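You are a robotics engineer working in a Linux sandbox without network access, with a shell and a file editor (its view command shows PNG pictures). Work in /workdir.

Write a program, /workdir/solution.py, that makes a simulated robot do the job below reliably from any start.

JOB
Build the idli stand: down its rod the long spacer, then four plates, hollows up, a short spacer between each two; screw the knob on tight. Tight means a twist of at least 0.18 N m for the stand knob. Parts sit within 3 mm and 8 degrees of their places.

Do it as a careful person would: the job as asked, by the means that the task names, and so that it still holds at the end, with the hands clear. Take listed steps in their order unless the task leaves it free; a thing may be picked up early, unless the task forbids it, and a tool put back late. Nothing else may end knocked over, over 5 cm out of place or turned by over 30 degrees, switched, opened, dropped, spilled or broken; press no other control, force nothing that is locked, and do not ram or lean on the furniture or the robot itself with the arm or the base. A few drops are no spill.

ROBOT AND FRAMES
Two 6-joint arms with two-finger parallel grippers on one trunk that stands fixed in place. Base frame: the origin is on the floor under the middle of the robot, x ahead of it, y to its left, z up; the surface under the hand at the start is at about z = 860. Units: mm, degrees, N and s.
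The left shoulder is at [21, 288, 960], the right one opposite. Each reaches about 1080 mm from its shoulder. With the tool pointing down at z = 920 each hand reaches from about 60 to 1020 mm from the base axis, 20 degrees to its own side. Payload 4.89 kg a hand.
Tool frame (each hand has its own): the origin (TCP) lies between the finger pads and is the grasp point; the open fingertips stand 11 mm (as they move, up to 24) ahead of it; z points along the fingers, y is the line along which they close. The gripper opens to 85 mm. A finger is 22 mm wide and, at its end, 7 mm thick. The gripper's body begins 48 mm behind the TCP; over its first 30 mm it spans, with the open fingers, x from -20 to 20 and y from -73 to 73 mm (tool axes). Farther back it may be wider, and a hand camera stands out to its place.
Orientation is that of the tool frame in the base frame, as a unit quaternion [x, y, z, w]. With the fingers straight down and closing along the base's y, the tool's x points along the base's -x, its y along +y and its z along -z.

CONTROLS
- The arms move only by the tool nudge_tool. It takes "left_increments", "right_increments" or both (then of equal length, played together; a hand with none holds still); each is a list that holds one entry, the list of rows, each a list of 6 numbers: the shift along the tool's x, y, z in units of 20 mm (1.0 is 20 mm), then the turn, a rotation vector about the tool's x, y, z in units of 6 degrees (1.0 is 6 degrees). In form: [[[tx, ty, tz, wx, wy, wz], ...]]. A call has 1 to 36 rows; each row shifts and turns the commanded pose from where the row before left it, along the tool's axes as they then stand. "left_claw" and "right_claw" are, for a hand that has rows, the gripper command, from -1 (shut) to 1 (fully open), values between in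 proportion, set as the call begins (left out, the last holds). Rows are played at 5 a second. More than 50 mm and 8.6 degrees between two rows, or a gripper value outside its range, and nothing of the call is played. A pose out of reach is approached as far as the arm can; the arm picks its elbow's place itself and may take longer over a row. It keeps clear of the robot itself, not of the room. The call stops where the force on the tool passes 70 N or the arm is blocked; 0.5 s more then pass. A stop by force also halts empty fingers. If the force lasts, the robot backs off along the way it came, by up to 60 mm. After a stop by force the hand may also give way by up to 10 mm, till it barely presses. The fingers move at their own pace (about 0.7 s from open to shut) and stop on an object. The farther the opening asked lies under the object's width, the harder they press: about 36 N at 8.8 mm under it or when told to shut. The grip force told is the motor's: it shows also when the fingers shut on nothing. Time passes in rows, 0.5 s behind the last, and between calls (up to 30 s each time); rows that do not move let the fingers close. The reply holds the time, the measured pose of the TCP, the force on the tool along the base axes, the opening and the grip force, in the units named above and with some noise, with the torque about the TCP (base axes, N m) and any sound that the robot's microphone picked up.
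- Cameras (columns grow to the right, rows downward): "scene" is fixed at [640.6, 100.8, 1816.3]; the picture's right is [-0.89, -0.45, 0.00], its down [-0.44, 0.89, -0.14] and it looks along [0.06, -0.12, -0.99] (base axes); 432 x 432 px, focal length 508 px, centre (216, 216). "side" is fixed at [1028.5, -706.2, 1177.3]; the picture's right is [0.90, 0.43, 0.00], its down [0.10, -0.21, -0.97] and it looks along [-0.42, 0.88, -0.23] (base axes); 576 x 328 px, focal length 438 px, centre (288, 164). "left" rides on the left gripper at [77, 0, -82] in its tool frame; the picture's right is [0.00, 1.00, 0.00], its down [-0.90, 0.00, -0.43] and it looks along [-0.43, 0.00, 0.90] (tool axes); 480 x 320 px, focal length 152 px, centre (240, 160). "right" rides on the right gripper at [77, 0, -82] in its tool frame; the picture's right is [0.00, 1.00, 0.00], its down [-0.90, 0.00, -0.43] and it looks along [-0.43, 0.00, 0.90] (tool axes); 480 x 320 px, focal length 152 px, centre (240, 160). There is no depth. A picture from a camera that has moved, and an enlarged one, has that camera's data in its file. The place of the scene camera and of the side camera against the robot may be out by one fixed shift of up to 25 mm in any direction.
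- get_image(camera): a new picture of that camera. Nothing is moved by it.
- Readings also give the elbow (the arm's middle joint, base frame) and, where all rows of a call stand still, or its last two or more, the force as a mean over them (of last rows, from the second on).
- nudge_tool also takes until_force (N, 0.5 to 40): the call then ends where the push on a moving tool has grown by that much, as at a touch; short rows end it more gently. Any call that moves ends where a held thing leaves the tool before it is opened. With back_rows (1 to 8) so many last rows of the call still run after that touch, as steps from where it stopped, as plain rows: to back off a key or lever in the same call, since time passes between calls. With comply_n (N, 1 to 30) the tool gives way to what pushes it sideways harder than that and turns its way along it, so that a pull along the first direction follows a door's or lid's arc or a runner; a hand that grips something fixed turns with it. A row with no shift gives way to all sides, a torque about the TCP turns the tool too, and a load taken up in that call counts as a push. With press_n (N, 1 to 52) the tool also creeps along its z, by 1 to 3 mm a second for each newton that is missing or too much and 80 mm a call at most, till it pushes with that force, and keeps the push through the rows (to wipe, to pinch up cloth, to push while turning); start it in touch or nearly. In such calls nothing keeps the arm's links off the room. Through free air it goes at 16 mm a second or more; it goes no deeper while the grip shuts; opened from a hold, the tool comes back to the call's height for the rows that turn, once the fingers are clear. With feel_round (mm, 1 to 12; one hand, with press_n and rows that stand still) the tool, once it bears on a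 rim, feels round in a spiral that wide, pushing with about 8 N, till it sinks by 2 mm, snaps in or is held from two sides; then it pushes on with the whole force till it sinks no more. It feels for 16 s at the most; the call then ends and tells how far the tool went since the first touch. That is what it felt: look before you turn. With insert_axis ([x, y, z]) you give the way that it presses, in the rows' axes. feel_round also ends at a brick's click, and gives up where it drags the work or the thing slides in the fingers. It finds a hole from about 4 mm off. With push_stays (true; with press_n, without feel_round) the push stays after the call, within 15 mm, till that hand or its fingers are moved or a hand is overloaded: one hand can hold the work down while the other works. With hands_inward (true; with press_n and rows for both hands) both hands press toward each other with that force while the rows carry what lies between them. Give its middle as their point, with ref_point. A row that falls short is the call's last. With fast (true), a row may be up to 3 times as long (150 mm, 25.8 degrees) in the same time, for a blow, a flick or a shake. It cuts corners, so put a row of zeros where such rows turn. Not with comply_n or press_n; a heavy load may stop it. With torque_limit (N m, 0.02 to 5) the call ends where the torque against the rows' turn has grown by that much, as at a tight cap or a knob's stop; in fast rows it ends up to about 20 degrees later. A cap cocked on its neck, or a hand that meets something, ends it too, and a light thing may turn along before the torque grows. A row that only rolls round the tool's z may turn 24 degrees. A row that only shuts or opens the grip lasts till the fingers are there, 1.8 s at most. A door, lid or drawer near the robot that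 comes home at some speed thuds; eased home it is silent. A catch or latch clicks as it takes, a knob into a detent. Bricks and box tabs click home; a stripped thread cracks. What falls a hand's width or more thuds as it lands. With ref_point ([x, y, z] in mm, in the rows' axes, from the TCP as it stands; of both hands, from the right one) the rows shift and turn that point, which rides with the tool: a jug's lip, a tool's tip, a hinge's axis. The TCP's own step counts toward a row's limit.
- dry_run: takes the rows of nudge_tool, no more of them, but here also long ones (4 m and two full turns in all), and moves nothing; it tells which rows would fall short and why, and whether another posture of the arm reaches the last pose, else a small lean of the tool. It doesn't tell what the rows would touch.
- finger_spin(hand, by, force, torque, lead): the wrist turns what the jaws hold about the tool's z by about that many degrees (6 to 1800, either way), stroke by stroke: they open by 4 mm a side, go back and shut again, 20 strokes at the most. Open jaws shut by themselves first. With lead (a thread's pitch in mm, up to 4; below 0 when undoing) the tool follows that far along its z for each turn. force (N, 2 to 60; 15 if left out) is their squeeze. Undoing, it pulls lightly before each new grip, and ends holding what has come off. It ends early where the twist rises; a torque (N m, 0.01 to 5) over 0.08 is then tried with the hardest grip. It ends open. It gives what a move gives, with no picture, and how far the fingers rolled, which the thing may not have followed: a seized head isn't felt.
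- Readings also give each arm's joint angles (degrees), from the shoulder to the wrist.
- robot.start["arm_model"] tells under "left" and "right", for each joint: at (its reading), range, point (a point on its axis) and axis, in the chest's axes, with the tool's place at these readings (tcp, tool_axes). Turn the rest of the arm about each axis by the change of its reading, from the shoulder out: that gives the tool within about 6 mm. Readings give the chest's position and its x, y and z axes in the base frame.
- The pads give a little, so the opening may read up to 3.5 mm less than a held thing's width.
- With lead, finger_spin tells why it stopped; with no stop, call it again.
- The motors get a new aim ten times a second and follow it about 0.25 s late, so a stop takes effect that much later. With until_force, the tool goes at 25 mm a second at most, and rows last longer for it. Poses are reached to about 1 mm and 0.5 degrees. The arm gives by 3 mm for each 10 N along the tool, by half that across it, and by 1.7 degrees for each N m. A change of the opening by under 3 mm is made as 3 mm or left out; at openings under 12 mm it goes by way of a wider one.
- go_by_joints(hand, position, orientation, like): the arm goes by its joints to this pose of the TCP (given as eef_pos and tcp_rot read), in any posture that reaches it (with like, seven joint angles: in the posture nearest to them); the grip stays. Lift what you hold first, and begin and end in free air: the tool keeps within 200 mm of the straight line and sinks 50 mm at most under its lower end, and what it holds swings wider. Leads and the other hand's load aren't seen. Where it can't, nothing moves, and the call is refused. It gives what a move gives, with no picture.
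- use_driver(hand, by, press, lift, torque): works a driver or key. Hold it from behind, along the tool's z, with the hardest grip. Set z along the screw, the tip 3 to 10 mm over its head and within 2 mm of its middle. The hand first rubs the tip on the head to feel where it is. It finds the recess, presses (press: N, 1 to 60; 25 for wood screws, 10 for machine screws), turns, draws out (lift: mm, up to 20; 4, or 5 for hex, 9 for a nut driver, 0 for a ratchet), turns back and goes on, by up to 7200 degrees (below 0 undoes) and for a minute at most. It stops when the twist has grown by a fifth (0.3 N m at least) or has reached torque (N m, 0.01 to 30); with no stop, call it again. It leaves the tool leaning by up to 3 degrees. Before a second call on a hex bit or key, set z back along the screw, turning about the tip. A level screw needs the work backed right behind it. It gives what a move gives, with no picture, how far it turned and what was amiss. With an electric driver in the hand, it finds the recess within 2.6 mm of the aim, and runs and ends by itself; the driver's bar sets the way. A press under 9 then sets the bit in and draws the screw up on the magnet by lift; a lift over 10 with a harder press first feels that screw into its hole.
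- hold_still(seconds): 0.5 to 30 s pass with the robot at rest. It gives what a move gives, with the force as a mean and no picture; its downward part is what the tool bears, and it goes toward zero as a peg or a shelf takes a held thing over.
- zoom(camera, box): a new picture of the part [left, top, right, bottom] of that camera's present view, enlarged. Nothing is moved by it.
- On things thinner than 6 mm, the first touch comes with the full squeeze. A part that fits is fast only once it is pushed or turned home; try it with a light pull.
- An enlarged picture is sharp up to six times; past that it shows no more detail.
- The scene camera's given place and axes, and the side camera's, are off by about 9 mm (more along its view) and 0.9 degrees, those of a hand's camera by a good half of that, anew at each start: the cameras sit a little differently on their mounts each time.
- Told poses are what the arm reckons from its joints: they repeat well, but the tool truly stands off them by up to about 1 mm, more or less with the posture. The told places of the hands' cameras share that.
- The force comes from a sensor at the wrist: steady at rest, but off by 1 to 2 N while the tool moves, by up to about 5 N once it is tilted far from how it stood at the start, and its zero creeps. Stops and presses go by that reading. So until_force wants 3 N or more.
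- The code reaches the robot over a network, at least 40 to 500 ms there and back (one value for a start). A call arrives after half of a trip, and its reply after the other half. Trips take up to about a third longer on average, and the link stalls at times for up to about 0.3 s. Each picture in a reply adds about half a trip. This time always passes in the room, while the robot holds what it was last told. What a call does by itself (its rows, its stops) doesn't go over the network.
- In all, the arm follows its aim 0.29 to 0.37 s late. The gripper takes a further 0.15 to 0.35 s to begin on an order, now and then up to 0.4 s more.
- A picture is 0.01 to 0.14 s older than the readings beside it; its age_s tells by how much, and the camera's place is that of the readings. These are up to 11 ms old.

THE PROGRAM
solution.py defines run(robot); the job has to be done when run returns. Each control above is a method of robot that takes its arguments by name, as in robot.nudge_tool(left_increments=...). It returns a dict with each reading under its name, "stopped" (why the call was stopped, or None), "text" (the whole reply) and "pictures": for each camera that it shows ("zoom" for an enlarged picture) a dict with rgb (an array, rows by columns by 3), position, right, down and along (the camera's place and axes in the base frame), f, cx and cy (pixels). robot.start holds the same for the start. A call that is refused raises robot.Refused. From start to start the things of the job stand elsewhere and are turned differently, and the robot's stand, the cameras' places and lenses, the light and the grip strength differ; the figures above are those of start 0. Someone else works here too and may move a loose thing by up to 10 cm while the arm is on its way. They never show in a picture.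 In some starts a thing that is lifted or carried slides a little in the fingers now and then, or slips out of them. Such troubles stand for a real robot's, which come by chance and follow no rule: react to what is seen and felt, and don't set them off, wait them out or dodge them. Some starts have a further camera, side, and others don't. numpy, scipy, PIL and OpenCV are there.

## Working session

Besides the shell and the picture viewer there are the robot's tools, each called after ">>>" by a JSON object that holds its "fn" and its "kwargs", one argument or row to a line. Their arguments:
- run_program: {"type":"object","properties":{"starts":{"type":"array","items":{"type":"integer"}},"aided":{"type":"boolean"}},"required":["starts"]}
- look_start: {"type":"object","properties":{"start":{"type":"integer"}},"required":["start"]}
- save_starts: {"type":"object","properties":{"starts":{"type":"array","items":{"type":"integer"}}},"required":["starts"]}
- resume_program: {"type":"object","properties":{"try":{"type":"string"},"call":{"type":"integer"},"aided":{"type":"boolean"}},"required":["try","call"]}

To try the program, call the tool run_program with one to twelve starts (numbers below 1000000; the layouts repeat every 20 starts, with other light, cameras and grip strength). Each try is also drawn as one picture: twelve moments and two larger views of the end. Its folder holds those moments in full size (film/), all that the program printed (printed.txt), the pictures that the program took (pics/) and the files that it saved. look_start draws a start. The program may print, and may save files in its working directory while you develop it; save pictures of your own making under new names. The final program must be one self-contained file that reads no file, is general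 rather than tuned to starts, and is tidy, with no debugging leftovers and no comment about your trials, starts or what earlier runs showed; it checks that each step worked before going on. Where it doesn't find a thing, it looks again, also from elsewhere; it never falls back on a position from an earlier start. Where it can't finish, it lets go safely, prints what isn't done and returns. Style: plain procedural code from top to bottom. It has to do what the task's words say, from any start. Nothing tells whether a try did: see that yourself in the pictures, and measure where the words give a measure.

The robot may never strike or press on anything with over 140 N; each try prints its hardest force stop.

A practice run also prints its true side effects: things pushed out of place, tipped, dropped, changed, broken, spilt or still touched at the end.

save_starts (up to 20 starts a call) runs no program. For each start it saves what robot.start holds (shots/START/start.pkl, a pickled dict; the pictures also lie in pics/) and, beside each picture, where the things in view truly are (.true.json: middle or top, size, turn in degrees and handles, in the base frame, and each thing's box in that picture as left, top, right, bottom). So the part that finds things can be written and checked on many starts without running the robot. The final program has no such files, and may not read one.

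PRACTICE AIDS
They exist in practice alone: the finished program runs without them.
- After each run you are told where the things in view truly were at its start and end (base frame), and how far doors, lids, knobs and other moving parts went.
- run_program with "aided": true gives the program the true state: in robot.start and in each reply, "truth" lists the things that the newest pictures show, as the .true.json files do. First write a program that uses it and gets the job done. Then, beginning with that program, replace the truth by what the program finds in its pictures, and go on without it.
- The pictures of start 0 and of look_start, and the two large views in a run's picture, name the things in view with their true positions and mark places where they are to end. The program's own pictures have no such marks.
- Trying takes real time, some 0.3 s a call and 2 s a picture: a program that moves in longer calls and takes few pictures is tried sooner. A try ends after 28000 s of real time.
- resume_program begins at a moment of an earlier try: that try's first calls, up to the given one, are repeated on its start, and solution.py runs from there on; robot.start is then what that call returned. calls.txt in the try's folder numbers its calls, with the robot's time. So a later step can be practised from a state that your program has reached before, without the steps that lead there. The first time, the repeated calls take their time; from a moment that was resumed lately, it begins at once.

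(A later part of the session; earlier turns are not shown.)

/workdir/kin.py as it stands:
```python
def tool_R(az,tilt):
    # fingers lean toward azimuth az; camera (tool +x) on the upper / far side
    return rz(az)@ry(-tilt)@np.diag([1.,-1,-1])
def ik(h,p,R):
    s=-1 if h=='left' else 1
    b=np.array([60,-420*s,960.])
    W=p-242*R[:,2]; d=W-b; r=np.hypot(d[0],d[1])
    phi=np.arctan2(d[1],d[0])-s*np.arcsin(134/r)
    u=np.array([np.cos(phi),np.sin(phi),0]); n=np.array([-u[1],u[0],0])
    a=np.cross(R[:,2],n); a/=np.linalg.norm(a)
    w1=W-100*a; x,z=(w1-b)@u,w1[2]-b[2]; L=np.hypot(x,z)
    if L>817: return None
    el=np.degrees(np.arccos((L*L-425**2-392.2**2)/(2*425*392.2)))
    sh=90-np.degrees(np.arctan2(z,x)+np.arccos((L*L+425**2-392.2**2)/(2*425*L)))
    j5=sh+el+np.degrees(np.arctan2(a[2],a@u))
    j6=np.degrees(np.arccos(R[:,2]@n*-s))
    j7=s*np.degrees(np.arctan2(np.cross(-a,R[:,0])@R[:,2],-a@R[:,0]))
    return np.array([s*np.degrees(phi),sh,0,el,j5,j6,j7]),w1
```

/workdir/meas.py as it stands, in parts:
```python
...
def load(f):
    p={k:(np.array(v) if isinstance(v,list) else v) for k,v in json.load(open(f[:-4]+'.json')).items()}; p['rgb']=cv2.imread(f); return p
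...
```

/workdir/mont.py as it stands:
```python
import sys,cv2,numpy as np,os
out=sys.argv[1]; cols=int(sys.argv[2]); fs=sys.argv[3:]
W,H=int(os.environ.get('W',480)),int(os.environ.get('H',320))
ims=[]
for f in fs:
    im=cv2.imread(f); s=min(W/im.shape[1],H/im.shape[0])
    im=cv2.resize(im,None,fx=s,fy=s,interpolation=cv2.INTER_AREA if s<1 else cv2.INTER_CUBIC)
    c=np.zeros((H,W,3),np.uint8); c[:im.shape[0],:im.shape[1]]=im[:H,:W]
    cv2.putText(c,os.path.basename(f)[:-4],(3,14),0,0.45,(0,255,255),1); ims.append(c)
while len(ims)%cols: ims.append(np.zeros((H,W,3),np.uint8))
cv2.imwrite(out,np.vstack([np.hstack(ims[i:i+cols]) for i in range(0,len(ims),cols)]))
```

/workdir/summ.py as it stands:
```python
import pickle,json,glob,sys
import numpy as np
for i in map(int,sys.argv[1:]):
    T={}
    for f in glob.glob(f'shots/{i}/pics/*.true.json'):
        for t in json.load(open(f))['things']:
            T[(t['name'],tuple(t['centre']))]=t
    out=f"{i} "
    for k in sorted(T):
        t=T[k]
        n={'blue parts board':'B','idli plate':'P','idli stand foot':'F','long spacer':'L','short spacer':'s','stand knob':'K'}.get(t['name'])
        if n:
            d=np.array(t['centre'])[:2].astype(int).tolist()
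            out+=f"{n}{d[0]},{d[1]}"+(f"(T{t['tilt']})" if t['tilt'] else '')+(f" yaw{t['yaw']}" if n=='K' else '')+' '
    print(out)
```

```bash
cd /workdir && python3 summ.py $(seq 0 19); ls runs/007_start6/pics | head -100; ls shots/0/pics; cat shots/0/pics/*left.true.json | head -60
```

```text
0 B825,50 P750,225 P900,-125 P900,50 P907,229 F750,50 L775,-40 s722,-26 s723,-152 s732,-90 K730,-201 yaw51.0 
1 B825,50 P750,225 P900,-125 P900,50 P900,225 F750,50 L775,-40 s698,-32 s712,-92 s715,-160 K755,-162 yaw169.0 
2 B725,0 P650,175 P800,-175 P800,0 P819,205 F650,0 L675,-90 s615,-210 s615,-150 s615,-90 K659,-208 yaw-4.0 
3 B775,100 P700,275 P850,-75 P850,100 P850,275 F700,100 L725,10 s665,-50 s665,10 s673,-106 K636,-211(T180) yaw166.0 
4 B675,0 P600,175 P750,-175 P750,0 P750,175 F600,0 L625,-90 s565,-150 s565,-90 s583,-210 K469,-142(T180) yaw166.0 
5 B675,200 P600,375 P750,200 P760,410 P768,11 F600,200 L625,110 s565,50 s565,110 s582,1 K626,-57 yaw119.0 
6 B775,100 P700,275 P850,-75 P850,100 P850,275 F700,100 L725,10 s665,-110 s665,-50 s665,10 K736,-58 yaw-92.0 
7 B775,100 P700,275 P850,-75 P850,100 P850,275 F700,100 L725,10 s647,-97 s650,-64 s665,10 K614,45 yaw67.0 
8 B725,50 P650,225 P800,-125 P800,50 P800,225 F650,50 L675,-40 s597,-157 s604,-52 s615,-100 K647,-199 yaw-42.0 
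9 B675,50 P600,225 P750,-125 P750,50 P750,225 F600,50 L615,-38 s552,-34 s565,-160 s565,-100 K514,-137 yaw8.0 
10 B675,150 P600,325 P750,-25 P750,150 P750,325 F600,150 L625,60 s546,72 s565,-60 s565,0 K510,-2 yaw44.0 
11 B825,100 P750,275 P900,-75 P900,100 P900,275 F750,100 L775,10 s715,-110 s715,-50 s733,-4 K767,-155 yaw76.0 
12 B725,0 P650,175 P800,-175 P800,0 P800,175 F650,0 L675,-90 s615,-210 s615,-150 s615,-90 K581,-309(T180) yaw57.0 
13 B675,0 P600,175 P750,-175 P750,0 P750,175 F600,0 L625,-90 s553,-203 s553,-77 s565,-150 K619,-238 yaw-151.0 
14 B775,150 P700,325 P850,-25 P850,150 P860,356 F700,150 L721,71 s665,-60 s665,0 s665,60 K635,-131(T67) yaw-177.0 
15 P600,175 P750,-175 P750,0 P750,175 F600,0 L605,-72 s565,-210 s565,-150 s565,-90 K474,-255(T180) yaw-30.0 
16 B675,150 P600,325 P750,-25 P750,150 P750,325 F600,150 L613,42 s565,-60 s565,60 s578,11 K542,-174 yaw-38.0 
17 B725,100 P650,275 P800,-75 P800,100 P803,331 F650,100 L676,-5 s615,-110 s615,10 s623,-58 K682,-215(T180) yaw-60.0 
18 P750,375 P900,25 P900,200 P900,375 F750,200 L775,110 s715,-10 s724,37 s725,98 K767,-36 yaw37.0 
19 P700,175 P850,-175 P850,0 P850,175 F700,0 L725,-90 s664,-140 s665,-90 s683,-196 K612,-39 yaw130.0 
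000_left.json
000_left.png
000_right.json
000_right.png
000_scene.json
000_scene.png
000_side.json
000_side.png
013_right.json
013_right.png
014_zoom.json
014_zoom.png
021_right.json
021_right.png
022_zoom.json
022_zoom.png
028_right.json
028_right.png
029_zoom.json
029_zoom.png
031_side.json
031_side.png
032_zoom.json
032_zoom.png
033_right.json
033_right.png
037_side.json
037_side.png
038_zoom.json
038_zoom.png
043_right.json
043_right.png
052_right.json
052_right.png
053_zoom.json
053_zoom.png
061_right.json
061_right.png
062_zoom.json
062_zoom.png
068_right.json
068_right.png
069_zoom.json
069_zoom.png
070_side.json
070_side.png
071_zoom.json
071_zoom.png
072_right.json
072_right.png
076_side.json
076_side.png
078_zoom.json
078_zoom.png
083_right.json
083_right.png
092_right.json
092_right.png
093_zoom.json
093_zoom.png
099_right.json
099_right.png
100_zoom.json
100_zoom.png
106_right.json
106_right.png
107_zoom.json
107_zoom.png
108_side.json
108_side.png
109_zoom.json
109_zoom.png
110_right.json
110_right.png
114_side.json
114_side.png
115_zoom.json
115_zoom.png
120_right.json
120_right.png
127_left.json
127_left.png
128_zoom.json
128_zoom.png
134_left.json
134_left.png
135_zoom.json
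135_zoom.png
140_left.json
140_left.png
142_zoom.json
142_zoom.png
143_side.json
143_side.png
144_zoom.json
144_zoom.png
145_left.json
145_left.png
148_side.json
148_side.png
000_left.json
000_left.png
000_left.true.json
000_right.json
000_right.png
000_right.true.json
000_scene.json
000_scene.png
000_scene.true.json
000_side.json
000_side.png
000_side.true.json
{"time_s": 0.0, "things": [{"name": "long spacer", "centre": [775.0, -40.0, 881.0], "size": [16.0, 16.0, 26.0], "yaw": -90.0, "tilt": 0, "foot_top_z": [868.0, 894.0]}, {"name": "idli plate", "centre": [750.0, 225.0, 880.0], "size": [138.0, 135.0, 24.0], "yaw": -90.0, "tilt": 0, "foot_top_z": [868.0, 892.0], "box": [249, 179, 298, 218]}, {"name": "short spacer", "centre": [732.0, -90.0, 875.0], "size": [16.0, 16.0, 14.0], "yaw": -52.0, "tilt": 0, "foot_top_z": [868.0, 882.0], "box": [159, 189, 166, 196]}, {"name": "idli plate", "centre": [907.0, 229.0, 880.0], "size": [138.0, 135.0, 24.0], "yaw": -177.0, "tilt": 0, "foot_top_z": [868.0, 892.0], "box": [249, 222, 292, 252]}, {"name": "short spacer", "centre": [723.0, -152.0, 875.0], "size": [16.0, 16.0, 14.0], "yaw": -132.0, "tilt": 0, "foot_top_z": [868.0, 882.0], "box": [136, 186, 144, 194]}, {"name": "idli plate", "centre": [900.0, 50.0, 880.0], "size": [138.0, 135.0, 24.0], "yaw": -40.0, "tilt": 0, "foot_top_z": [868.0, 892.0], "box": [194, 220, 236, 250]}, {"name": "short spacer", "centre": [722.0, -26.0, 875.0], "size": [16.0, 16.0, 14.0], "yaw": -104.0, "tilt": 0, "foot_top_z": [868.0, 882.0], "box": [180, 186, 188, 193]}, {"name": "idli plate", "centre": [900.0, -125.0, 880.0], "size": [138.0, 135.0, 24.0], "yaw": -15.0, "tilt": 0, "foot_top_z": [868.0, 892.0], "box": [140, 223, 183, 249]}, {"name": "stand knob", "centre": [730.0, -201.0, 882.0], "size": [29.0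, 29.0, 28.0], "yaw": 51.0, "tilt": 0, "foot_top_z": [868.0, 896.0], "box": [114, 188, 129, 200]}, {"name": "coconut half", "centre": [740.0, -390.0, 885.0], "size": [108.0, 103.0, 49.0], "yaw": -90.0, "tilt": 0, "foot_top_z": [860.0, 909.0], "box": [26, 182, 77, 216]}, {"name": "peanut meal bowl", "centre": [700.0, -490.0, 879.0], "size": [84.0, 84.0, 38.0], "yaw": -90.0, "tilt": 0, "foot_top_z": [860.0, 898.0], "box": [0, 169, 38, 200]}, {"name": "idli stand foot", "centre": [750.0, 50.0, 944.0], "size": [96.0, 96.0, 153.0], "yaw": -90.0, "tilt": 0, "foot_top_z": [868.0, 1021.0], "box": [195, 184, 228, 245]}, {"name": "blue parts board", "centre": [825.0, 50.0, 864.0], "size": [520.0, 300.0, 8.0], "yaw": -90.0, "tilt": 0, "foot_top_z": [860.0, 868.0], "box": [117, 173, 306, 247]}, {"name": "coconut scraper crank", "centre": [960.0, -327.0, 970.0], "handles": [[960.0, -461.0, 920.0]], "moves": "turns", "axis": [0.0, -1.0, 0.0], "pivot": [960.0, -406.0, 985.0], "now": 0.0, "shut_open": [0.0, 360.0], "box": [40, 253, 73, 285]}]}
```

View /workdir/start0/pics/000_scene.png

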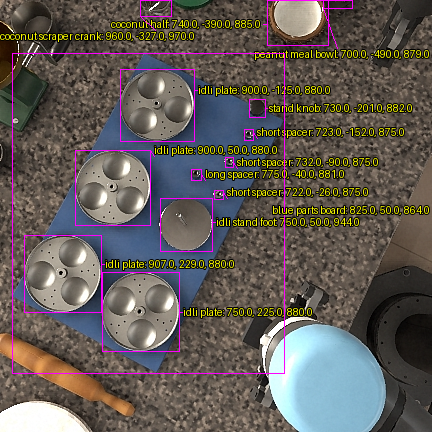

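View /workdir/start0/pics/000_left.png

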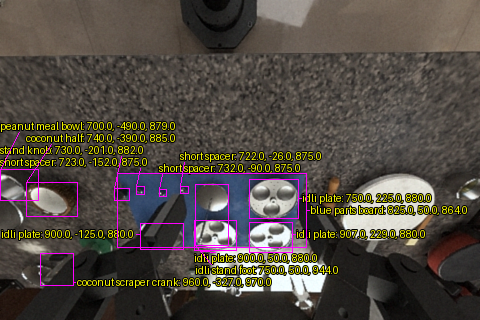

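```bash
cd /workdir && W=400 H=267 python3 mont.py v/m.png 4 $(ls runs/007_start6/pics/*zoom.png | head -20); cat runs/007_start6/pics/014_zoom.json; cat runs/007_start6/pics/013_right.json; ls runs/007_start6 runs/011_start2
```

```text
{"position": [725.1, -15.6, 1050.4], "right": [1.0, 0.0004, 0.0015], "down": [0.0009, -0.9086, -0.4177], "along": [0.0013, 0.4177, -0.9086], "f": 1057.7, "cx": 243.5, "cy": -139.1, "age_s": 0.037}{"position": [725.1, -15.6, 1050.3], "right": [1.0, 0.0003, 0.0015], "down": [0.0009, -0.9086, -0.4177], "along": [0.0013, 0.4177, -0.9086], "f": 152.0, "cx": 240.0, "cy": 160.0, "age_s": 0.029}runs/007_start6:
calls.txt
film
film.png
pics
printed.txt
solution.py

runs/011_start2:
calls.txt
film
film.png
pics
printed.txt
solution.py
```

View /workdir/v/m.png

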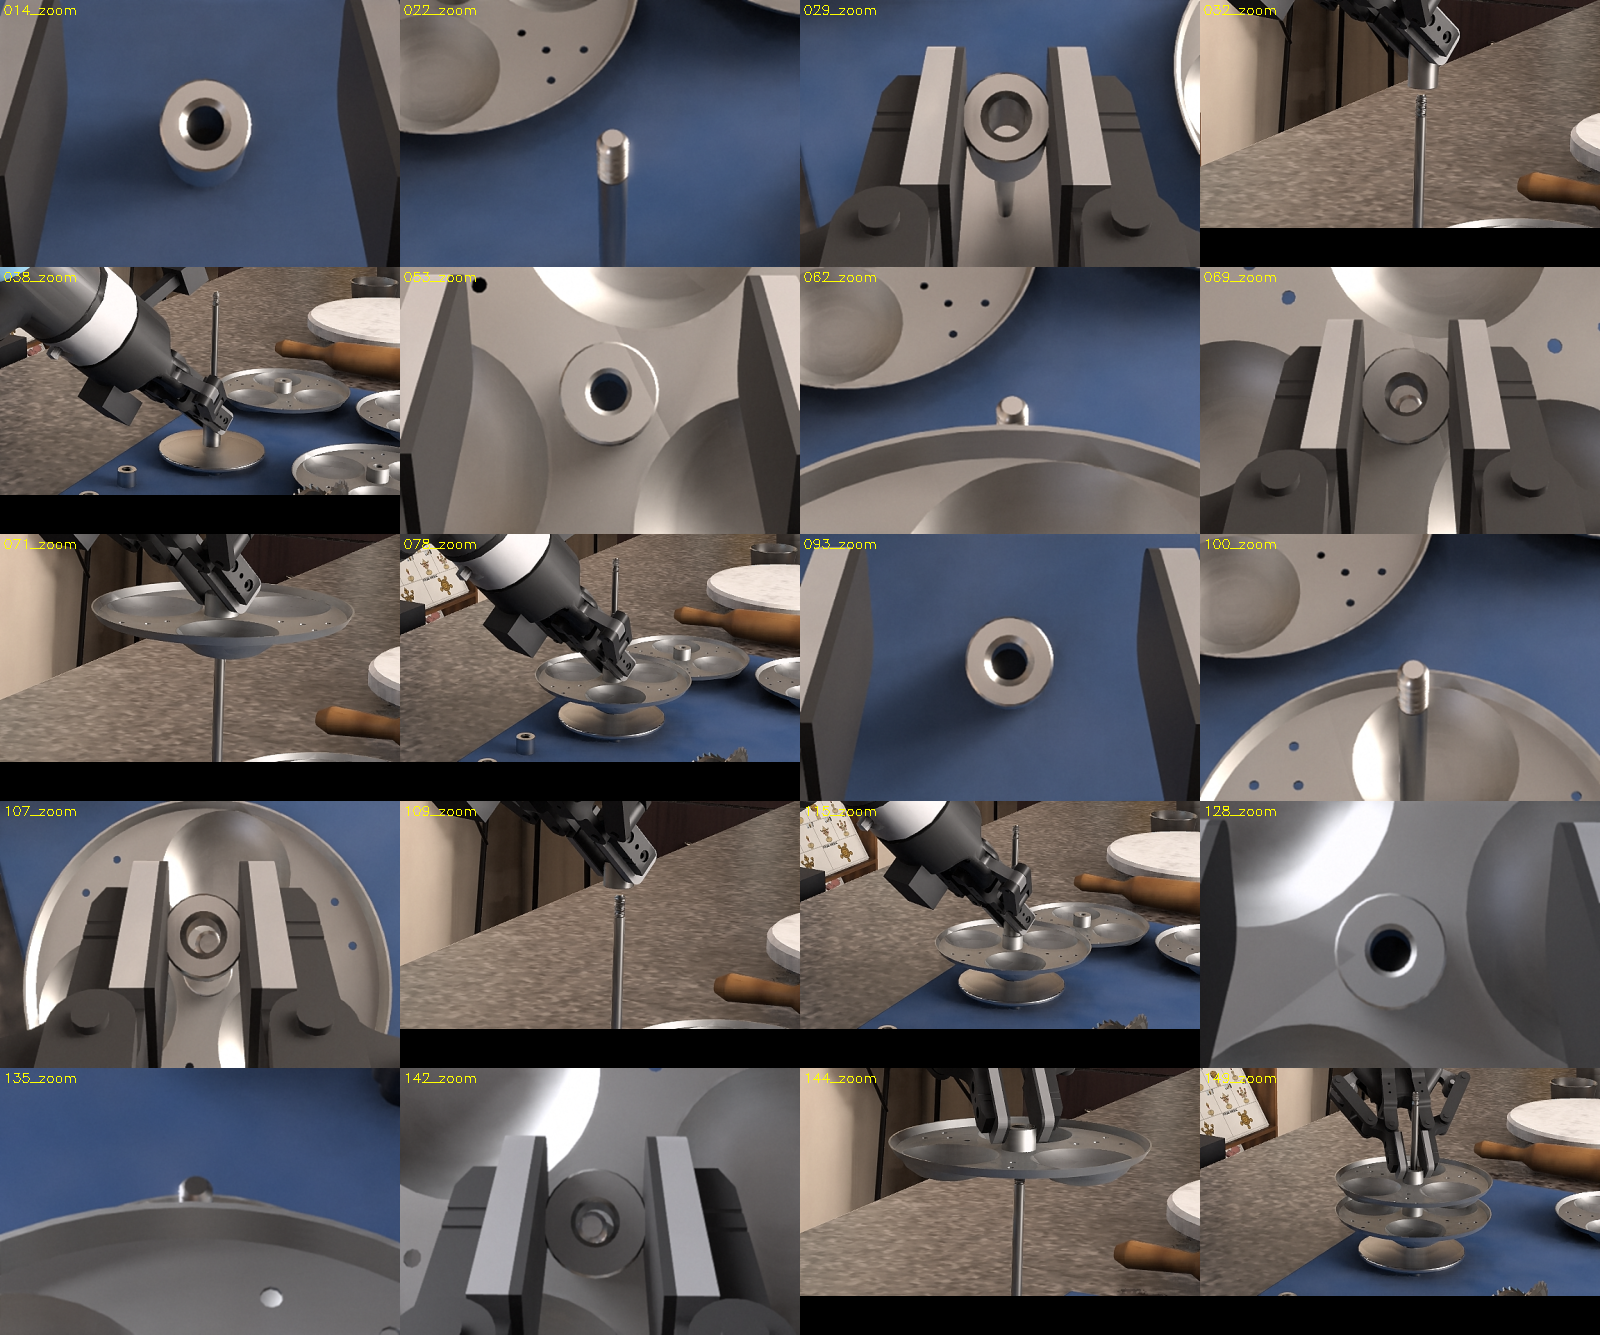

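```bash
cd /workdir && cat > t.py <<'E'
import pickle,numpy as np
from scipy.spatial.transform import Rotation as Rot
np.set_printoptions(precision=1,suppress=True,linewidth=200)
for i in range(0,40,3):
    s=pickle.load(open(f'shots/{i}/start.pkl','rb'))
    print(i,s['chest position'],s['left_eef_pos'],s['right_eef_pos'],s['left_tcp_rot'],s['left_joint angles'][6],s['right_joint angles'][6],list(s['pictures']),s['pictures']['left']['f'],s['pictures']['left']['rgb'].shape)
print(s.keys()); print(s['arm_model']['left'])
E
python3 t.py; cat runs/011_start*/printed.txt | cut -c1-260
```

```text
0 [0.0, 0.1, 959.9] [543.1, 137.7, 1146.6] [586.6, -298.6, 1137.0] [-0.001, 1.0, 0.0, 0.0] 16.5 -1.4 ['scene', 'right', 'left', 'side'] 152.0 (320, 480, 3)
3 [-0.0, -0.0, 960.2] [507.0, 239.5, 1123.6] [504.6, -244.3, 1217.6] [0.0, 1.0, 0.0, 0.0] 5.9 5.3 ['scene', 'right', 'left', 'side'] 152.0 (320, 480, 3)
6 [-0.1, -0.0, 960.0] [536.7, 162.0, 1178.1] [513.0, -226.1, 1180.3] [0.0, 1.0, 0.0, 0.0] 14.1 7.4 ['scene', 'right', 'left', 'side'] 152.0 (320, 480, 3)
9 [-0.1, -0.1, 960.1] [465.2, 88.5, 1184.4] [485.7, -280.1, 1150.8] [0.002, 1.0, 0.0, 0.0] 24.2 0.8 ['scene', 'right', 'left', 'side'] 152.0 (320, 480, 3)
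12 [0.0, -0.0, 960.0] [466.7, 85.1, 1175.9] [549.3, -462.2, 1135.8] [0.0, 1.0, 0.0, 0.001] 24.7 -21.1 ['scene', 'right', 'left', 'side'] 152.0 (320, 480, 3)
15 [-0.0, 0.1, 960.0] [386.0, 43.6, 1215.5] [544.3, -447.1, 1158.1] [0.0, 1.0, 0.0, 0.0] 33.5 -19.2 ['scene', 'right', 'left', 'side'] 152.0 (320, 480, 3)
18 [-0.1, -0.2, 959.8] [500.2, 253.0, 1215.2] [537.6, -155.1, 1129.1] [0.0, 1.0, 0.0, 0.0] 4.2 15.0 ['scene', 'right', 'left', 'side'] 152.0 (320, 480, 3)
21 [-0.1, 0.1, 960.0] [518.0, 213.2, 1120.9] [552.8, -373.8, 1182.7] [0.001, 1.0, 0.0, 0.0] 8.8 -10.4 ['scene', 'right', 'left', 'side'] 152.0 (320, 480, 3)
24 [0.0, 0.2, 960.0] [382.9, 65.2, 1212.2] [623.0, -422.3, 1144.5] [0.0, 1.0, 0.0, 0.001] 31.5 -14.0 ['scene', 'right', 'left', 'side'] 152.0 (320, 480, 3)
27 [0.1, 0.1, 960.1] [516.5, 218.1, 1144.4] [539.4, -254.7, 1173.9] [0.0, 1.0, 0.0, 0.001] 8.3 3.7 ['scene', 'right', 'left', 'side'] 152.0 (320, 480, 3)
30 [0.0, -0.1, 960.0] [498.9, 256.4, 1204.2] [460.6, -113.1, 1208.2] [-0.001, 1.0, 0.0, 0.0] 3.9 22.0 ['scene', 'right', 'left', 'side'] 152.0 (320, 480, 3)
33 [0.1, -0.0, 959.8] [381.5, 66.8, 1217.1] [484.3, -416.2, 1216.9] [0.0, 1.0, -0.001, 0.0] 31.4 -17.9 ['scene', 'right', 'left', 'side'] 152.0 (320, 480, 3)
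36 [0.0, 0.1, 959.9] [504.5, 244.5, 1156.0] [500.7, -251.5, 1115.7] [0.0, 1.0, 0.0, 0.0] 5.3 4.4 ['scene', 'right', 'left', 'side'] 152.0 (320, 480, 3)
39 [-0.1, 0.0, 960.1] [458.7, 122.4, 1215.5] [488.4, -274.6, 1200.2] [-0.001, 1.0, 0.0, 0.0] 21.2 1.3 ['scene', 'right', 'left', 'side'] 152.0 (320, 480, 3)
dict_keys(['stopped', 'text', 'clock', 'left_eef_pos', 'left_tcp_rot', 'left_force', 'left_wrist_torque', 'left_opening', 'left_finger_force', 'left_joint angles', 'left_elbow', 'right_eef_pos', 'right_tcp_rot', 'right_force', 'right_wrist_torque', 'right_opening', 'right_finger_force', 'right_joint angles', 'right_elbow', 'chest position', 'chest axes', 'pictures', 'arm_model'])
{'at': [21.11, -0.79, 0.0, 80.09, 79.24, 90.02, 21.21], 'range': [[-170.0, 170.0], [-95.0, 112.0], [0.0, 0.0], [2.0, 164.0], [-66.0, 273.0], [-170.0, 170.0], [-175.0, 175.0]], 'point': [[60.0, 420.0, 0.0], [10.3, 291.3, 0.0], [10.3, 291.3, 0.0], [52.0, 415.6, 425.0], [411.3, 276.8, 497.7], [365.6, 158.4, 497.7], [458.8, 122.4, 397.6]], 'axis': [[0.0, 0.0, -1.0], [0.3602, 0.9329, 0.0], [0.0, 0.0, 0.0], [0.3602, 0.9329, 0.0], [-0.3602, -0.9329, 0.0], [0.9329, -0.3602, -0.0011], [0.0009, -0.0007, 1.0]], 'slides': [False, False, False, False, False, False, False], 'tcp': [458.7, 122.5, 255.6], 'tool_axes': [[-1.0, -0.0018, 0.0009], [-0.0018, 1.0, 0.0007], [-0.0009, 0.0007, -1.0]]}
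grip force 35.8
0 long lift 22.8 d [  10.6   15.9 -181.6] 90 op 0.0 at [ 774.4  -39.9 1056.6] stopped in row 12 (right hand): the held thing left the tool; the commanded pose is now the measured one
   LOST [] [([785.0, -24.0, 875.0], 90), ([785.0, -24.0, 875.0], 90)]
1 plate carry 46.4 d [-0.6  1.1 -3.3] 1 op 16.5 at [ 697.6  141.9 1045.3] None
1 plate hover 48.9 d [ 0.3  1.7 -3.7] 4 op 16.5 at [ 749.7   49.3 1028.7] None
1 plate seat z 997.3 expected 880
1 plate seat 51.2 d [-0.   1.  -3.3] 3 op 16.5 at [ 750.    49.  1001.3] stopped in row 8 (left hand): the force on the tool changed by as much as was asked; the commanded pose now lies on the row's line, as far along as the tool got
2 short seat z 1018.9 expected 896
3 plate seat z 916.6 expected 910
4 short seat z 1019.0 expected 926
5 plate seat z 946.9 expected 940
6 short seat z 1019.5 expected 956
7 plate seat z 1008.0 expected 970
7 plate seat 232.0 d [-0.2  1.8 -1. ] 0 op 17.6 at [ 751.2   51.2 1012. ] stopped in row 6 (left hand): the force on the tool changed by as much as was asked; the commanded pose now lies on the row's line, as far along as the tool got
grip force 41.5
2 short seat z 1008.0 expected 922
5 plate hover 185.8 d [-0.6  1.5 -1. ] 2 op 16.3 at [ 750.6   50.5 1028. ] None
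6 short lift 210.4 d [ 0.3  0.  -9.1] 0 op 16.1 at [ 714.7 -161.  1059.1] None
6 short carry 212.7 d [ 0.4 -0.2 -8.8] 0 op 16.1 at [ 714.6  -47.8 1047.8] None
6 short hover 215.0 d [-0.  -0.2 -9.2] 1 op 16.1 at [ 750.    51.2 1032.2] None
6 short seat z 1019.2 expected 982
6 short seat 216.5 d [-0.3 -0.5 -9.2] 1 op 16.1 at [ 750.3   50.5 1026.2] stopped in row 4 (right hand): the force on the tool changed by as much as was asked; the commanded pose now lies on the row's line, as far along as the tool got
7 plate seat z 988.0 expected 996
grip force 29.5
0 long lift 25.9 d [  74.8   35.1 -181.2] 90 op 0.0 at [ 675.2  -90.1 1056.2] stopped in row 11 (right hand): the held thing left the tool; the commanded pose is now the measured one
   LOST [] [([750.0, -55.0, 875.0], 90), ([750.0, -55.0, 875.0], 90)]
1 plate MOVED [800.   0. 880.] [808.0, 7.0, 880.0] 0
1 plate seat z 886.7 expected 880
2 short lift 92.1 d [  6.4  17.1 -79.2] 90 op 0.0 at [614.6 -90.1 954.2] stopped in row 5 (right hand): the held thing left the tool; the commanded pose is now the measured one
   LOST [] [([615.0, -150.0, 875.0], 0), ([615.0, -210.0, 875.0], 0), ([621.0, -73.0, 875.0], 90), ([615.0, -150.0, 875.0], 0), ([615.0, -210.0, 875.0], 0), ([621.0, -73.0, 875.0], 90)]
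3 plate seat z 902.7 expected 896
4 short lift 153.0 d [ 33.6   2.8 -87.5] 180 op 0.0 at [ 614.4 -150.8  962.5] stopped in row 5 (right hand): the held thing left the tool; the commanded pose is now the measured one
   LOST [] [([648.0, -148.0, 875.0], 180), ([615.0, -210.0, 875.0], 0), ([621.0, -73.0, 875.0], 90), ([648.0, -148.0, 875.0], 180), ([615.0, -210.0, 875.0], 0), ([621.0, -73.0, 875.0], 90)]
5 plate lift 175.6 d [  0.4   1.5 -68.7] 0 op 0.0 at [ 799.6 -175.5  948.7] stopped in row 4 (right hand): the held thing left the tool; the commanded pose is now the measured one
   LOST [] [([649.0, 1.0, 906.0], 0), ([819.0, 205.0, 880.0], 0), ([649.0, 1.0, 890.0], 0), ([800.0, -174.0, 880.0], 0), ([649.0, 1.0, 906.0], 0), ([819.0, 205.0, 880.0], 0), ([649.0, 1.0, 890.0], 0), ([800.0, -174.0, 880.0], 0)]
6 short seat z 918.5 expected 912
7 plate seat z 932.6 expected 926
grip force 40.8
0 long lift 23.0 d [ 0.6 -0.5 -1. ] 2 op 15.0 at [ 625.4  -90.5 1057. ] None
2 short carry 93.4 d [ 0.4 -0.8  0.7] 2 op 15.0 at [ 547.6  -91.2 1048.3] None
2 short hover 96.0 d [-0.5 -1.1  0.3] 2 op 15.0 at [ 599.5    0.1 1031.7] None
2 short seat z 1018.1 expected 922
2 short seat 97.7 d [-0.8 -1.4  0.8] 2 op 15.0 at [ 599.8    0.4 1025.2] stopped in row 4 (right hand): the force on the tool changed by as much as was asked; the commanded pose now lies on the row's line, as far along as the tool got
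5 plate seat z 1018.0 expected 966
grip force 39.3
grip force 28.9
4 short seat z 1019.0 expected 952
6 short seat z 1006.9 expected 982
```

```bash
mkdir -p /workdir/src && cd /workdir/src && cat > a_base.py <<'E'
from types import SimpleNamespace

import cv2
import numpy as np
from scipy import ndimage
from scipy.optimize import least_squares, minimize
from scipy.spatial.transform import Rotation

UP = np.array([0.0, 0.0, 1.0])
TRAVEL = 225.0  # height of the TCP over the counter at which a hand clears the rod


class GiveUp(Exception):
    """A step can't be finished."""


# ---------------------------------------------------------------- arms
# A pose is [x, y, z, heading, tilt]: the fingers lean by tilt from straight down toward heading.
# With a positive tilt the hand camera rides on top. Headings aren't wrapped: they stand for the wrist's winding.

def direction(heading, tilt=90.0):
    """Unit vector that leans by tilt from straight up toward heading."""
    heading, tilt = np.radians([heading, tilt])
    return np.array([np.sin(tilt) * np.cos(heading), np.sin(tilt) * np.sin(heading), np.cos(tilt)])


def tool_axes(heading, tilt):
    return np.column_stack([direction(heading, 90 - tilt), direction(heading - 90), direction(heading, 180 - tilt)])


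def pose_with(point, at, heading, tilt):
    """The pose that brings a point of the tool frame to a place."""
    return np.r_[at - tool_axes(heading, tilt) @ point, heading, tilt]


def shifted(pose, shift):
    return pose + np.r_[shift, 0, 0]


def make_arm(robot, name):
    start = robot.start
    side = -1 if name == "left" else 1
    arm = SimpleNamespace(robot=robot, name=name, side=side, reply=start, lens=np.zeros(6))
    arm.base = np.array(start["chest position"]) + start["arm_model"][name]["point"][0]
    place, arm.axes = measured(arm)
    heading = np.degrees(np.arctan2(arm.axes[1, 0], arm.axes[0, 0]))
    arm.pose = np.r_[place, side * (side * heading % 360), 0.0]
    arm.rest = np.r_[arm.base + [340, -30 * side, 240], 90.0 * side, 0.0]
    camera = start["pictures"][name]
    arm.mount = dict(camera, position=arm.axes.T @ (camera["position"] - place),
                     **{key: arm.axes.T @ camera[key] for key in ("right", "down", "along")})
    return arm


def reading(arm, key):
    return np.array(arm.reply[f"{arm.name}_{key}"], float)


def measured(arm):
    return reading(arm, "eef_pos"), Rotation.from_quat(reading(arm, "tcp_rot")).as_matrix()


def wrist_of(arm, pose):
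    """Middles of the wrist's links at a pose, or None where the joints don't reach it."""
    axes = tool_axes(*pose[3:])
    wrist = pose[:3] - 242 * axes[:, 2]
    away = wrist - arm.base
    if np.hypot(*away[:2]) < 220:
        return None
    swing = np.degrees(np.arctan2(away[1], away[0]) - arm.side * np.arcsin(134 / np.hypot(*away[:2])))
    outward = direction(swing - 90 * arm.side)
    link = -arm.side * np.cross(axes[:, 2], outward)
    link /= np.linalg.norm(link)
    roll = arm.side * np.degrees(np.arctan2(np.cross(-link, axes[:, 0]) @ axes[:, 2], -link @ axes[:, 0]))
    wound = 180 - arm.side * (pose[3] - swing)
    span = np.linalg.norm(wrist - 100 * link - arm.base + 134 * outward)
    if not 220 < span < 806 or abs(roll) > 165 or abs(roll - wound) > 90 or abs(axes[:, 2] @ outward) > 0.9:
        return None
    return np.array([wrist - 50 * link] + [wrist - 100 * link + step * outward for step in (0, 65, 130)])


def between(start, end, step=40.0, turn=8.0):
    """Evenly spaced poses that lead from one pose to another."""
    gap = end - start
    count = int(np.ceil(max(np.linalg.norm(gap[:3]) / step, np.hypot(*gap[3:]) / turn, 1)))
    return start + np.outer(np.arange(1, count + 1) / count, gap)


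def play(arm, rows, **options):
    arm.reply = arm.robot.nudge_tool(**{f"{arm.name}_increments": [np.asarray(rows, float).tolist()]}, **options)
    return arm.reply["stopped"]


def move(arm, goal, step=40.0, turn=8.0, **options):
    """Goes straight to a pose. Returns why the arm stopped early, or None."""
    poses = between(arm.pose, goal, step, turn)
    for first in range(0, len(poses), 35):
        start, rows = arm.pose, []
        for pose in poses[first:first + 35]:
            axes = tool_axes(*pose[3:])
            twist = Rotation.from_matrix(arm.axes.T @ axes).as_rotvec(degrees=True)
            rows.append(np.r_[arm.axes.T @ (pose - arm.pose)[:3] / 20, twist / 6])
            arm.pose, arm.axes = pose, axes
        stopped = play(arm, rows + [np.zeros(6)], **options)
        place, axes = measured(arm)
        way = arm.pose - start
        if stopped:
            swing = Rotation.from_matrix(tool_axes(*start[3:]).T @ axes).magnitude()
            if np.linalg.norm(way[:3]) > np.hypot(*way[3:]):
                share = (place - start[:3]) @ way[:3] / (way[:3] @ way[:3])
            else:
                share = np.degrees(swing) / max(np.hypot(*way[3:]), 1)
            arm.pose = start + np.clip(share, 0, 1) * way
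            arm.axes = tool_axes(*arm.pose[3:])
        # Each pose is reached with some scatter, so the commanded pose is followed through a filter.
        error = place - arm.pose[:3]
        twist = Rotation.from_matrix(arm.axes.T @ axes).as_rotvec()
        arm.pose = shifted(arm.pose, error * (1.0 if np.linalg.norm(error) > 2 else 0.2))
        arm.axes = arm.axes @ Rotation.from_rotvec(twist * (1.0 if np.linalg.norm(twist) > 0.03 else 0.2)).as_matrix()
        if stopped:
            return stopped
    return None


def set_jaws(arm, opening):
    """Opens or shuts the fingers and returns the opening that they reach."""
    play(arm, np.zeros((6, 6)), **{f"{arm.name}_claw": opening / 42.5 - 1})
    return float(reading(arm, "opening"))


def travel(job, arm, goal):
    """Takes a hand over everything to a pose, with the other arm out of the way."""
    for other in job.arms:
        if other is not arm and np.linalg.norm((other.pose - other.rest)[:3]) > 30:
            fly(job, other, other.rest)
    return fly(job, arm, goal)


def fly(job, arm, goal):
    start, end = (np.r_[pose[:2], max(pose[2], job.counter + TRAVEL), pose[3:]] for pose in (arm.pose, goal))
    route = [start, end, goal]
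    if any(wrist_of(arm, pose) is None for pose in between(start, end)):
        route[1:1] = [np.r_[arm.rest[:3], pose[3], 0] for pose in (start, end)]
    for pose in route:
        if np.abs(pose - arm.pose).max() > 1 or pose is goal:
            stopped = move(arm, pose)
            if stopped:
                return stopped
    return None


# ---------------------------------------------------------------- pictures

def with_lens(picture, lens):
    """A picture's camera data, put right by a small shift (mm) and turn (degrees) in its own axes."""
    axes = Rotation.from_matrix(np.column_stack([picture[key] for key in ("right", "down", "along")]))
    right, down, along = (axes * Rotation.from_rotvec(lens[3:6], degrees=True)).as_matrix().T
    return dict(picture, position=picture["position"] + axes.apply(lens[:3]), right=right, down=down, along=along)


def project(picture, points):
    offset = points - picture["position"]
    scale = picture["f"] / np.maximum(offset @ picture["along"], 1)
    return np.stack([picture["cx"] + scale * (offset @ picture["right"]),
                     picture["cy"] + scale * (offset @ picture["down"])], -1)


def on_level(picture, pixels, z):
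    """Where the rays through some pixels meet a level plane."""
    slopes = (pixels - [picture["cx"], picture["cy"]]) / picture["f"]
    rays = picture["along"] + slopes @ np.array([picture["right"], picture["down"]])
    return picture["position"] + rays * (z - picture["position"][2]) / rays[..., 2:]


def sample(image, pixels):
    """An image's values at rows and columns of pixel places; zero outside of it."""
    return cv2.remap(image, (pixels - 0.5).astype(np.float32), None, cv2.INTER_LINEAR)


def zoomed(arm, box):
    picture = arm.robot.zoom(camera=arm.name, box=[int(edge) for edge in box])["pictures"]["zoom"]
    return with_lens(picture, arm.lens)


def close_up(arm, point, height):
    """An enlarged picture that spans so many mm around a point."""
    place, axes = measured(arm)
    camera = with_lens(arm.mount, arm.lens)
    point = axes.T @ (point - place)
    size = np.array(camera["rgb"].shape[1::-1])
    half = size / size[1] * np.clip(height * camera["f"] / ((point - camera["position"]) @ camera["along"]), 40, 200) / 2
    middle = np.clip(project(camera, point), half, size - half)
    return zoomed(arm, np.r_[middle - half, middle + half])


def viewing_pose(job, arm, target, heading, tilt):
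    """A pose at travel height whose camera sees a target clear of the fingers, drawn in where that is out of reach."""
    axes = tool_axes(heading, tilt)
    pose = pose_with(arm.mount["position"], target, heading, tilt)
    pose = shifted(pose, axes[:, 2] * (job.counter + TRAVEL - pose[2]) / axes[2, 2])
    for pose in between(pose, np.r_[arm.base[0] + 450, arm.base[1], pose[2], 90 * arm.side, 0], 10, 3):
        if wrist_of(arm, pose) is not None:
            break
    return pose
E
cat > ../dev.py <<'E'
import pickle, time
np.set_printoptions(precision=1,suppress=True,linewidth=200)
def truth_all(robot):
    T={}
    for cam in ('scene','left','right'):
        for t in robot.get_image(camera=cam).get('truth',[]): T[(t['name'],tuple(t['centre']))]=t
    return list(T.values())
E
cat > ../e8.py <<'E'
def run(robot):
    job=SimpleNamespace(arms=[make_arm(robot,n) for n in ('left','right')],counter=860.)
    T=robot.start['truth']
    F=np.array([t['centre'] for t in T if 'foot' in t['name']][0]); B=np.array([F[0]+75,F[1],860.])
    D={'B':B,'start':robot.start['pictures'],'views':{},'close':{}}
    T={(t['name'],tuple(t['centre'])):t for t in T}
    for arm in job.arms:
        s=arm.side; V=[]
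        for dx,dy,hd,tl in ((-150,200,150,0),(-50,120,100,15),(-130,0,70,40),(30,100,55,25),(-170,230,45,5)):
            p=viewing_pose(job,arm,B+[dx,-s*dy,0],s*hd,tl)
            st=travel(job,arm,p)
            r=robot.get_image(camera=arm.name)
            for t in r['truth']: T[(t['name'],tuple(t['centre']))]=t
            V.append((r['pictures'][arm.name],zoomed(arm,[120,5,360,165])))
            print(arm.name,p,(measured(arm)[0]-p[:3]),arm.reply[arm.name+'_joint angles'],st)
        D['views'][arm.name]=V
    D['truth']=list(T.values())
    pickle.dump(D,open('survey.pkl','wb'))
E
cd .. && cat src/a_base.py dev.py e8.py > solution.py && cat > t.py <<'E'
exec(open('lib0.py').read()); exec(open('kin.py').read()); exec(open('src/a_base.py').read())
s=pickle.load(open('shots/0/start.pkl','rb'))
rb=SimpleNamespace(start=s)
rng=np.random.default_rng(0); bad=0;n=0
for name in('left','right'):
    arm=make_arm(rb,name); print(arm.pose,arm.mount['position'],wrist_of(arm,arm.pose),wrist_of(arm,arm.rest) is not None)
    for i in range(2000):
        p=np.r_[rng.uniform([400,-400,880],[950,400,1200]),arm.side*rng.uniform(0,400),rng.uniform(-45,60)]
        assert np.allclose(tool_axes(*p[3:]),tool_R(*p[3:]))
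        w=wrist_of(arm,p); k=ik(name,p[:3],tool_R(*p[3:]))
        if w is not None:
            n+=1
            if k is None or np.abs(k[1]-w[1]).max()>1 or abs(k[0][6])>165.1 or k[0][3]<17: bad+=1
print(n,bad)
E
python3 t.py
```

```text
[ 543.1         137.7        1146.6        -179.88540848    0.        ] [ 76.499847     0.15299985 -81.1       ] [[ 495.14760456  151.86219514 1388.6       ]
 [ 447.19520911  166.02439028 1388.6       ]
 [ 465.6060628   228.36250436 1388.6       ]
 [ 484.01691648  290.70061844 1388.6       ]] True
[ 586.6 -298.6 1137.   180.     0. ] [ 77.03544576  -1.2        -82.35423545] [[ 536.61462421 -297.39078254 1379.        ]
 [ 486.62924841 -296.18156507 1379.        ]
 [ 485.05726571 -361.1625536  1379.        ]
 [ 483.48528301 -426.14354213 1379.        ]] True
1935 0
```

```bash
cd /workdir && python3 - <<'E'
import re
s=open('e8.py').read()
s=s.replace("print(arm.name,p,(measured(arm)[0]-p[:3]),arm.reply[arm.name+'_joint angles'],st)",
"pl,ax=measured(arm); pc=r['pictures'][arm.name]; np.set_printoptions(precision=2); print(arm.name,p,pl-p[:3],'mount',ax.T@(pc['position']-pl),'cam-vs-cmd',pc['position']-p[:3]-tool_axes(*p[3:])@[77,0,-82],r.get(arm.name+'_eef_pos'),st)")
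open('e8.py','w').write(s)
E
cat src/a_base.py dev.py e8.py > solution.py
```

```text
(no output)
```

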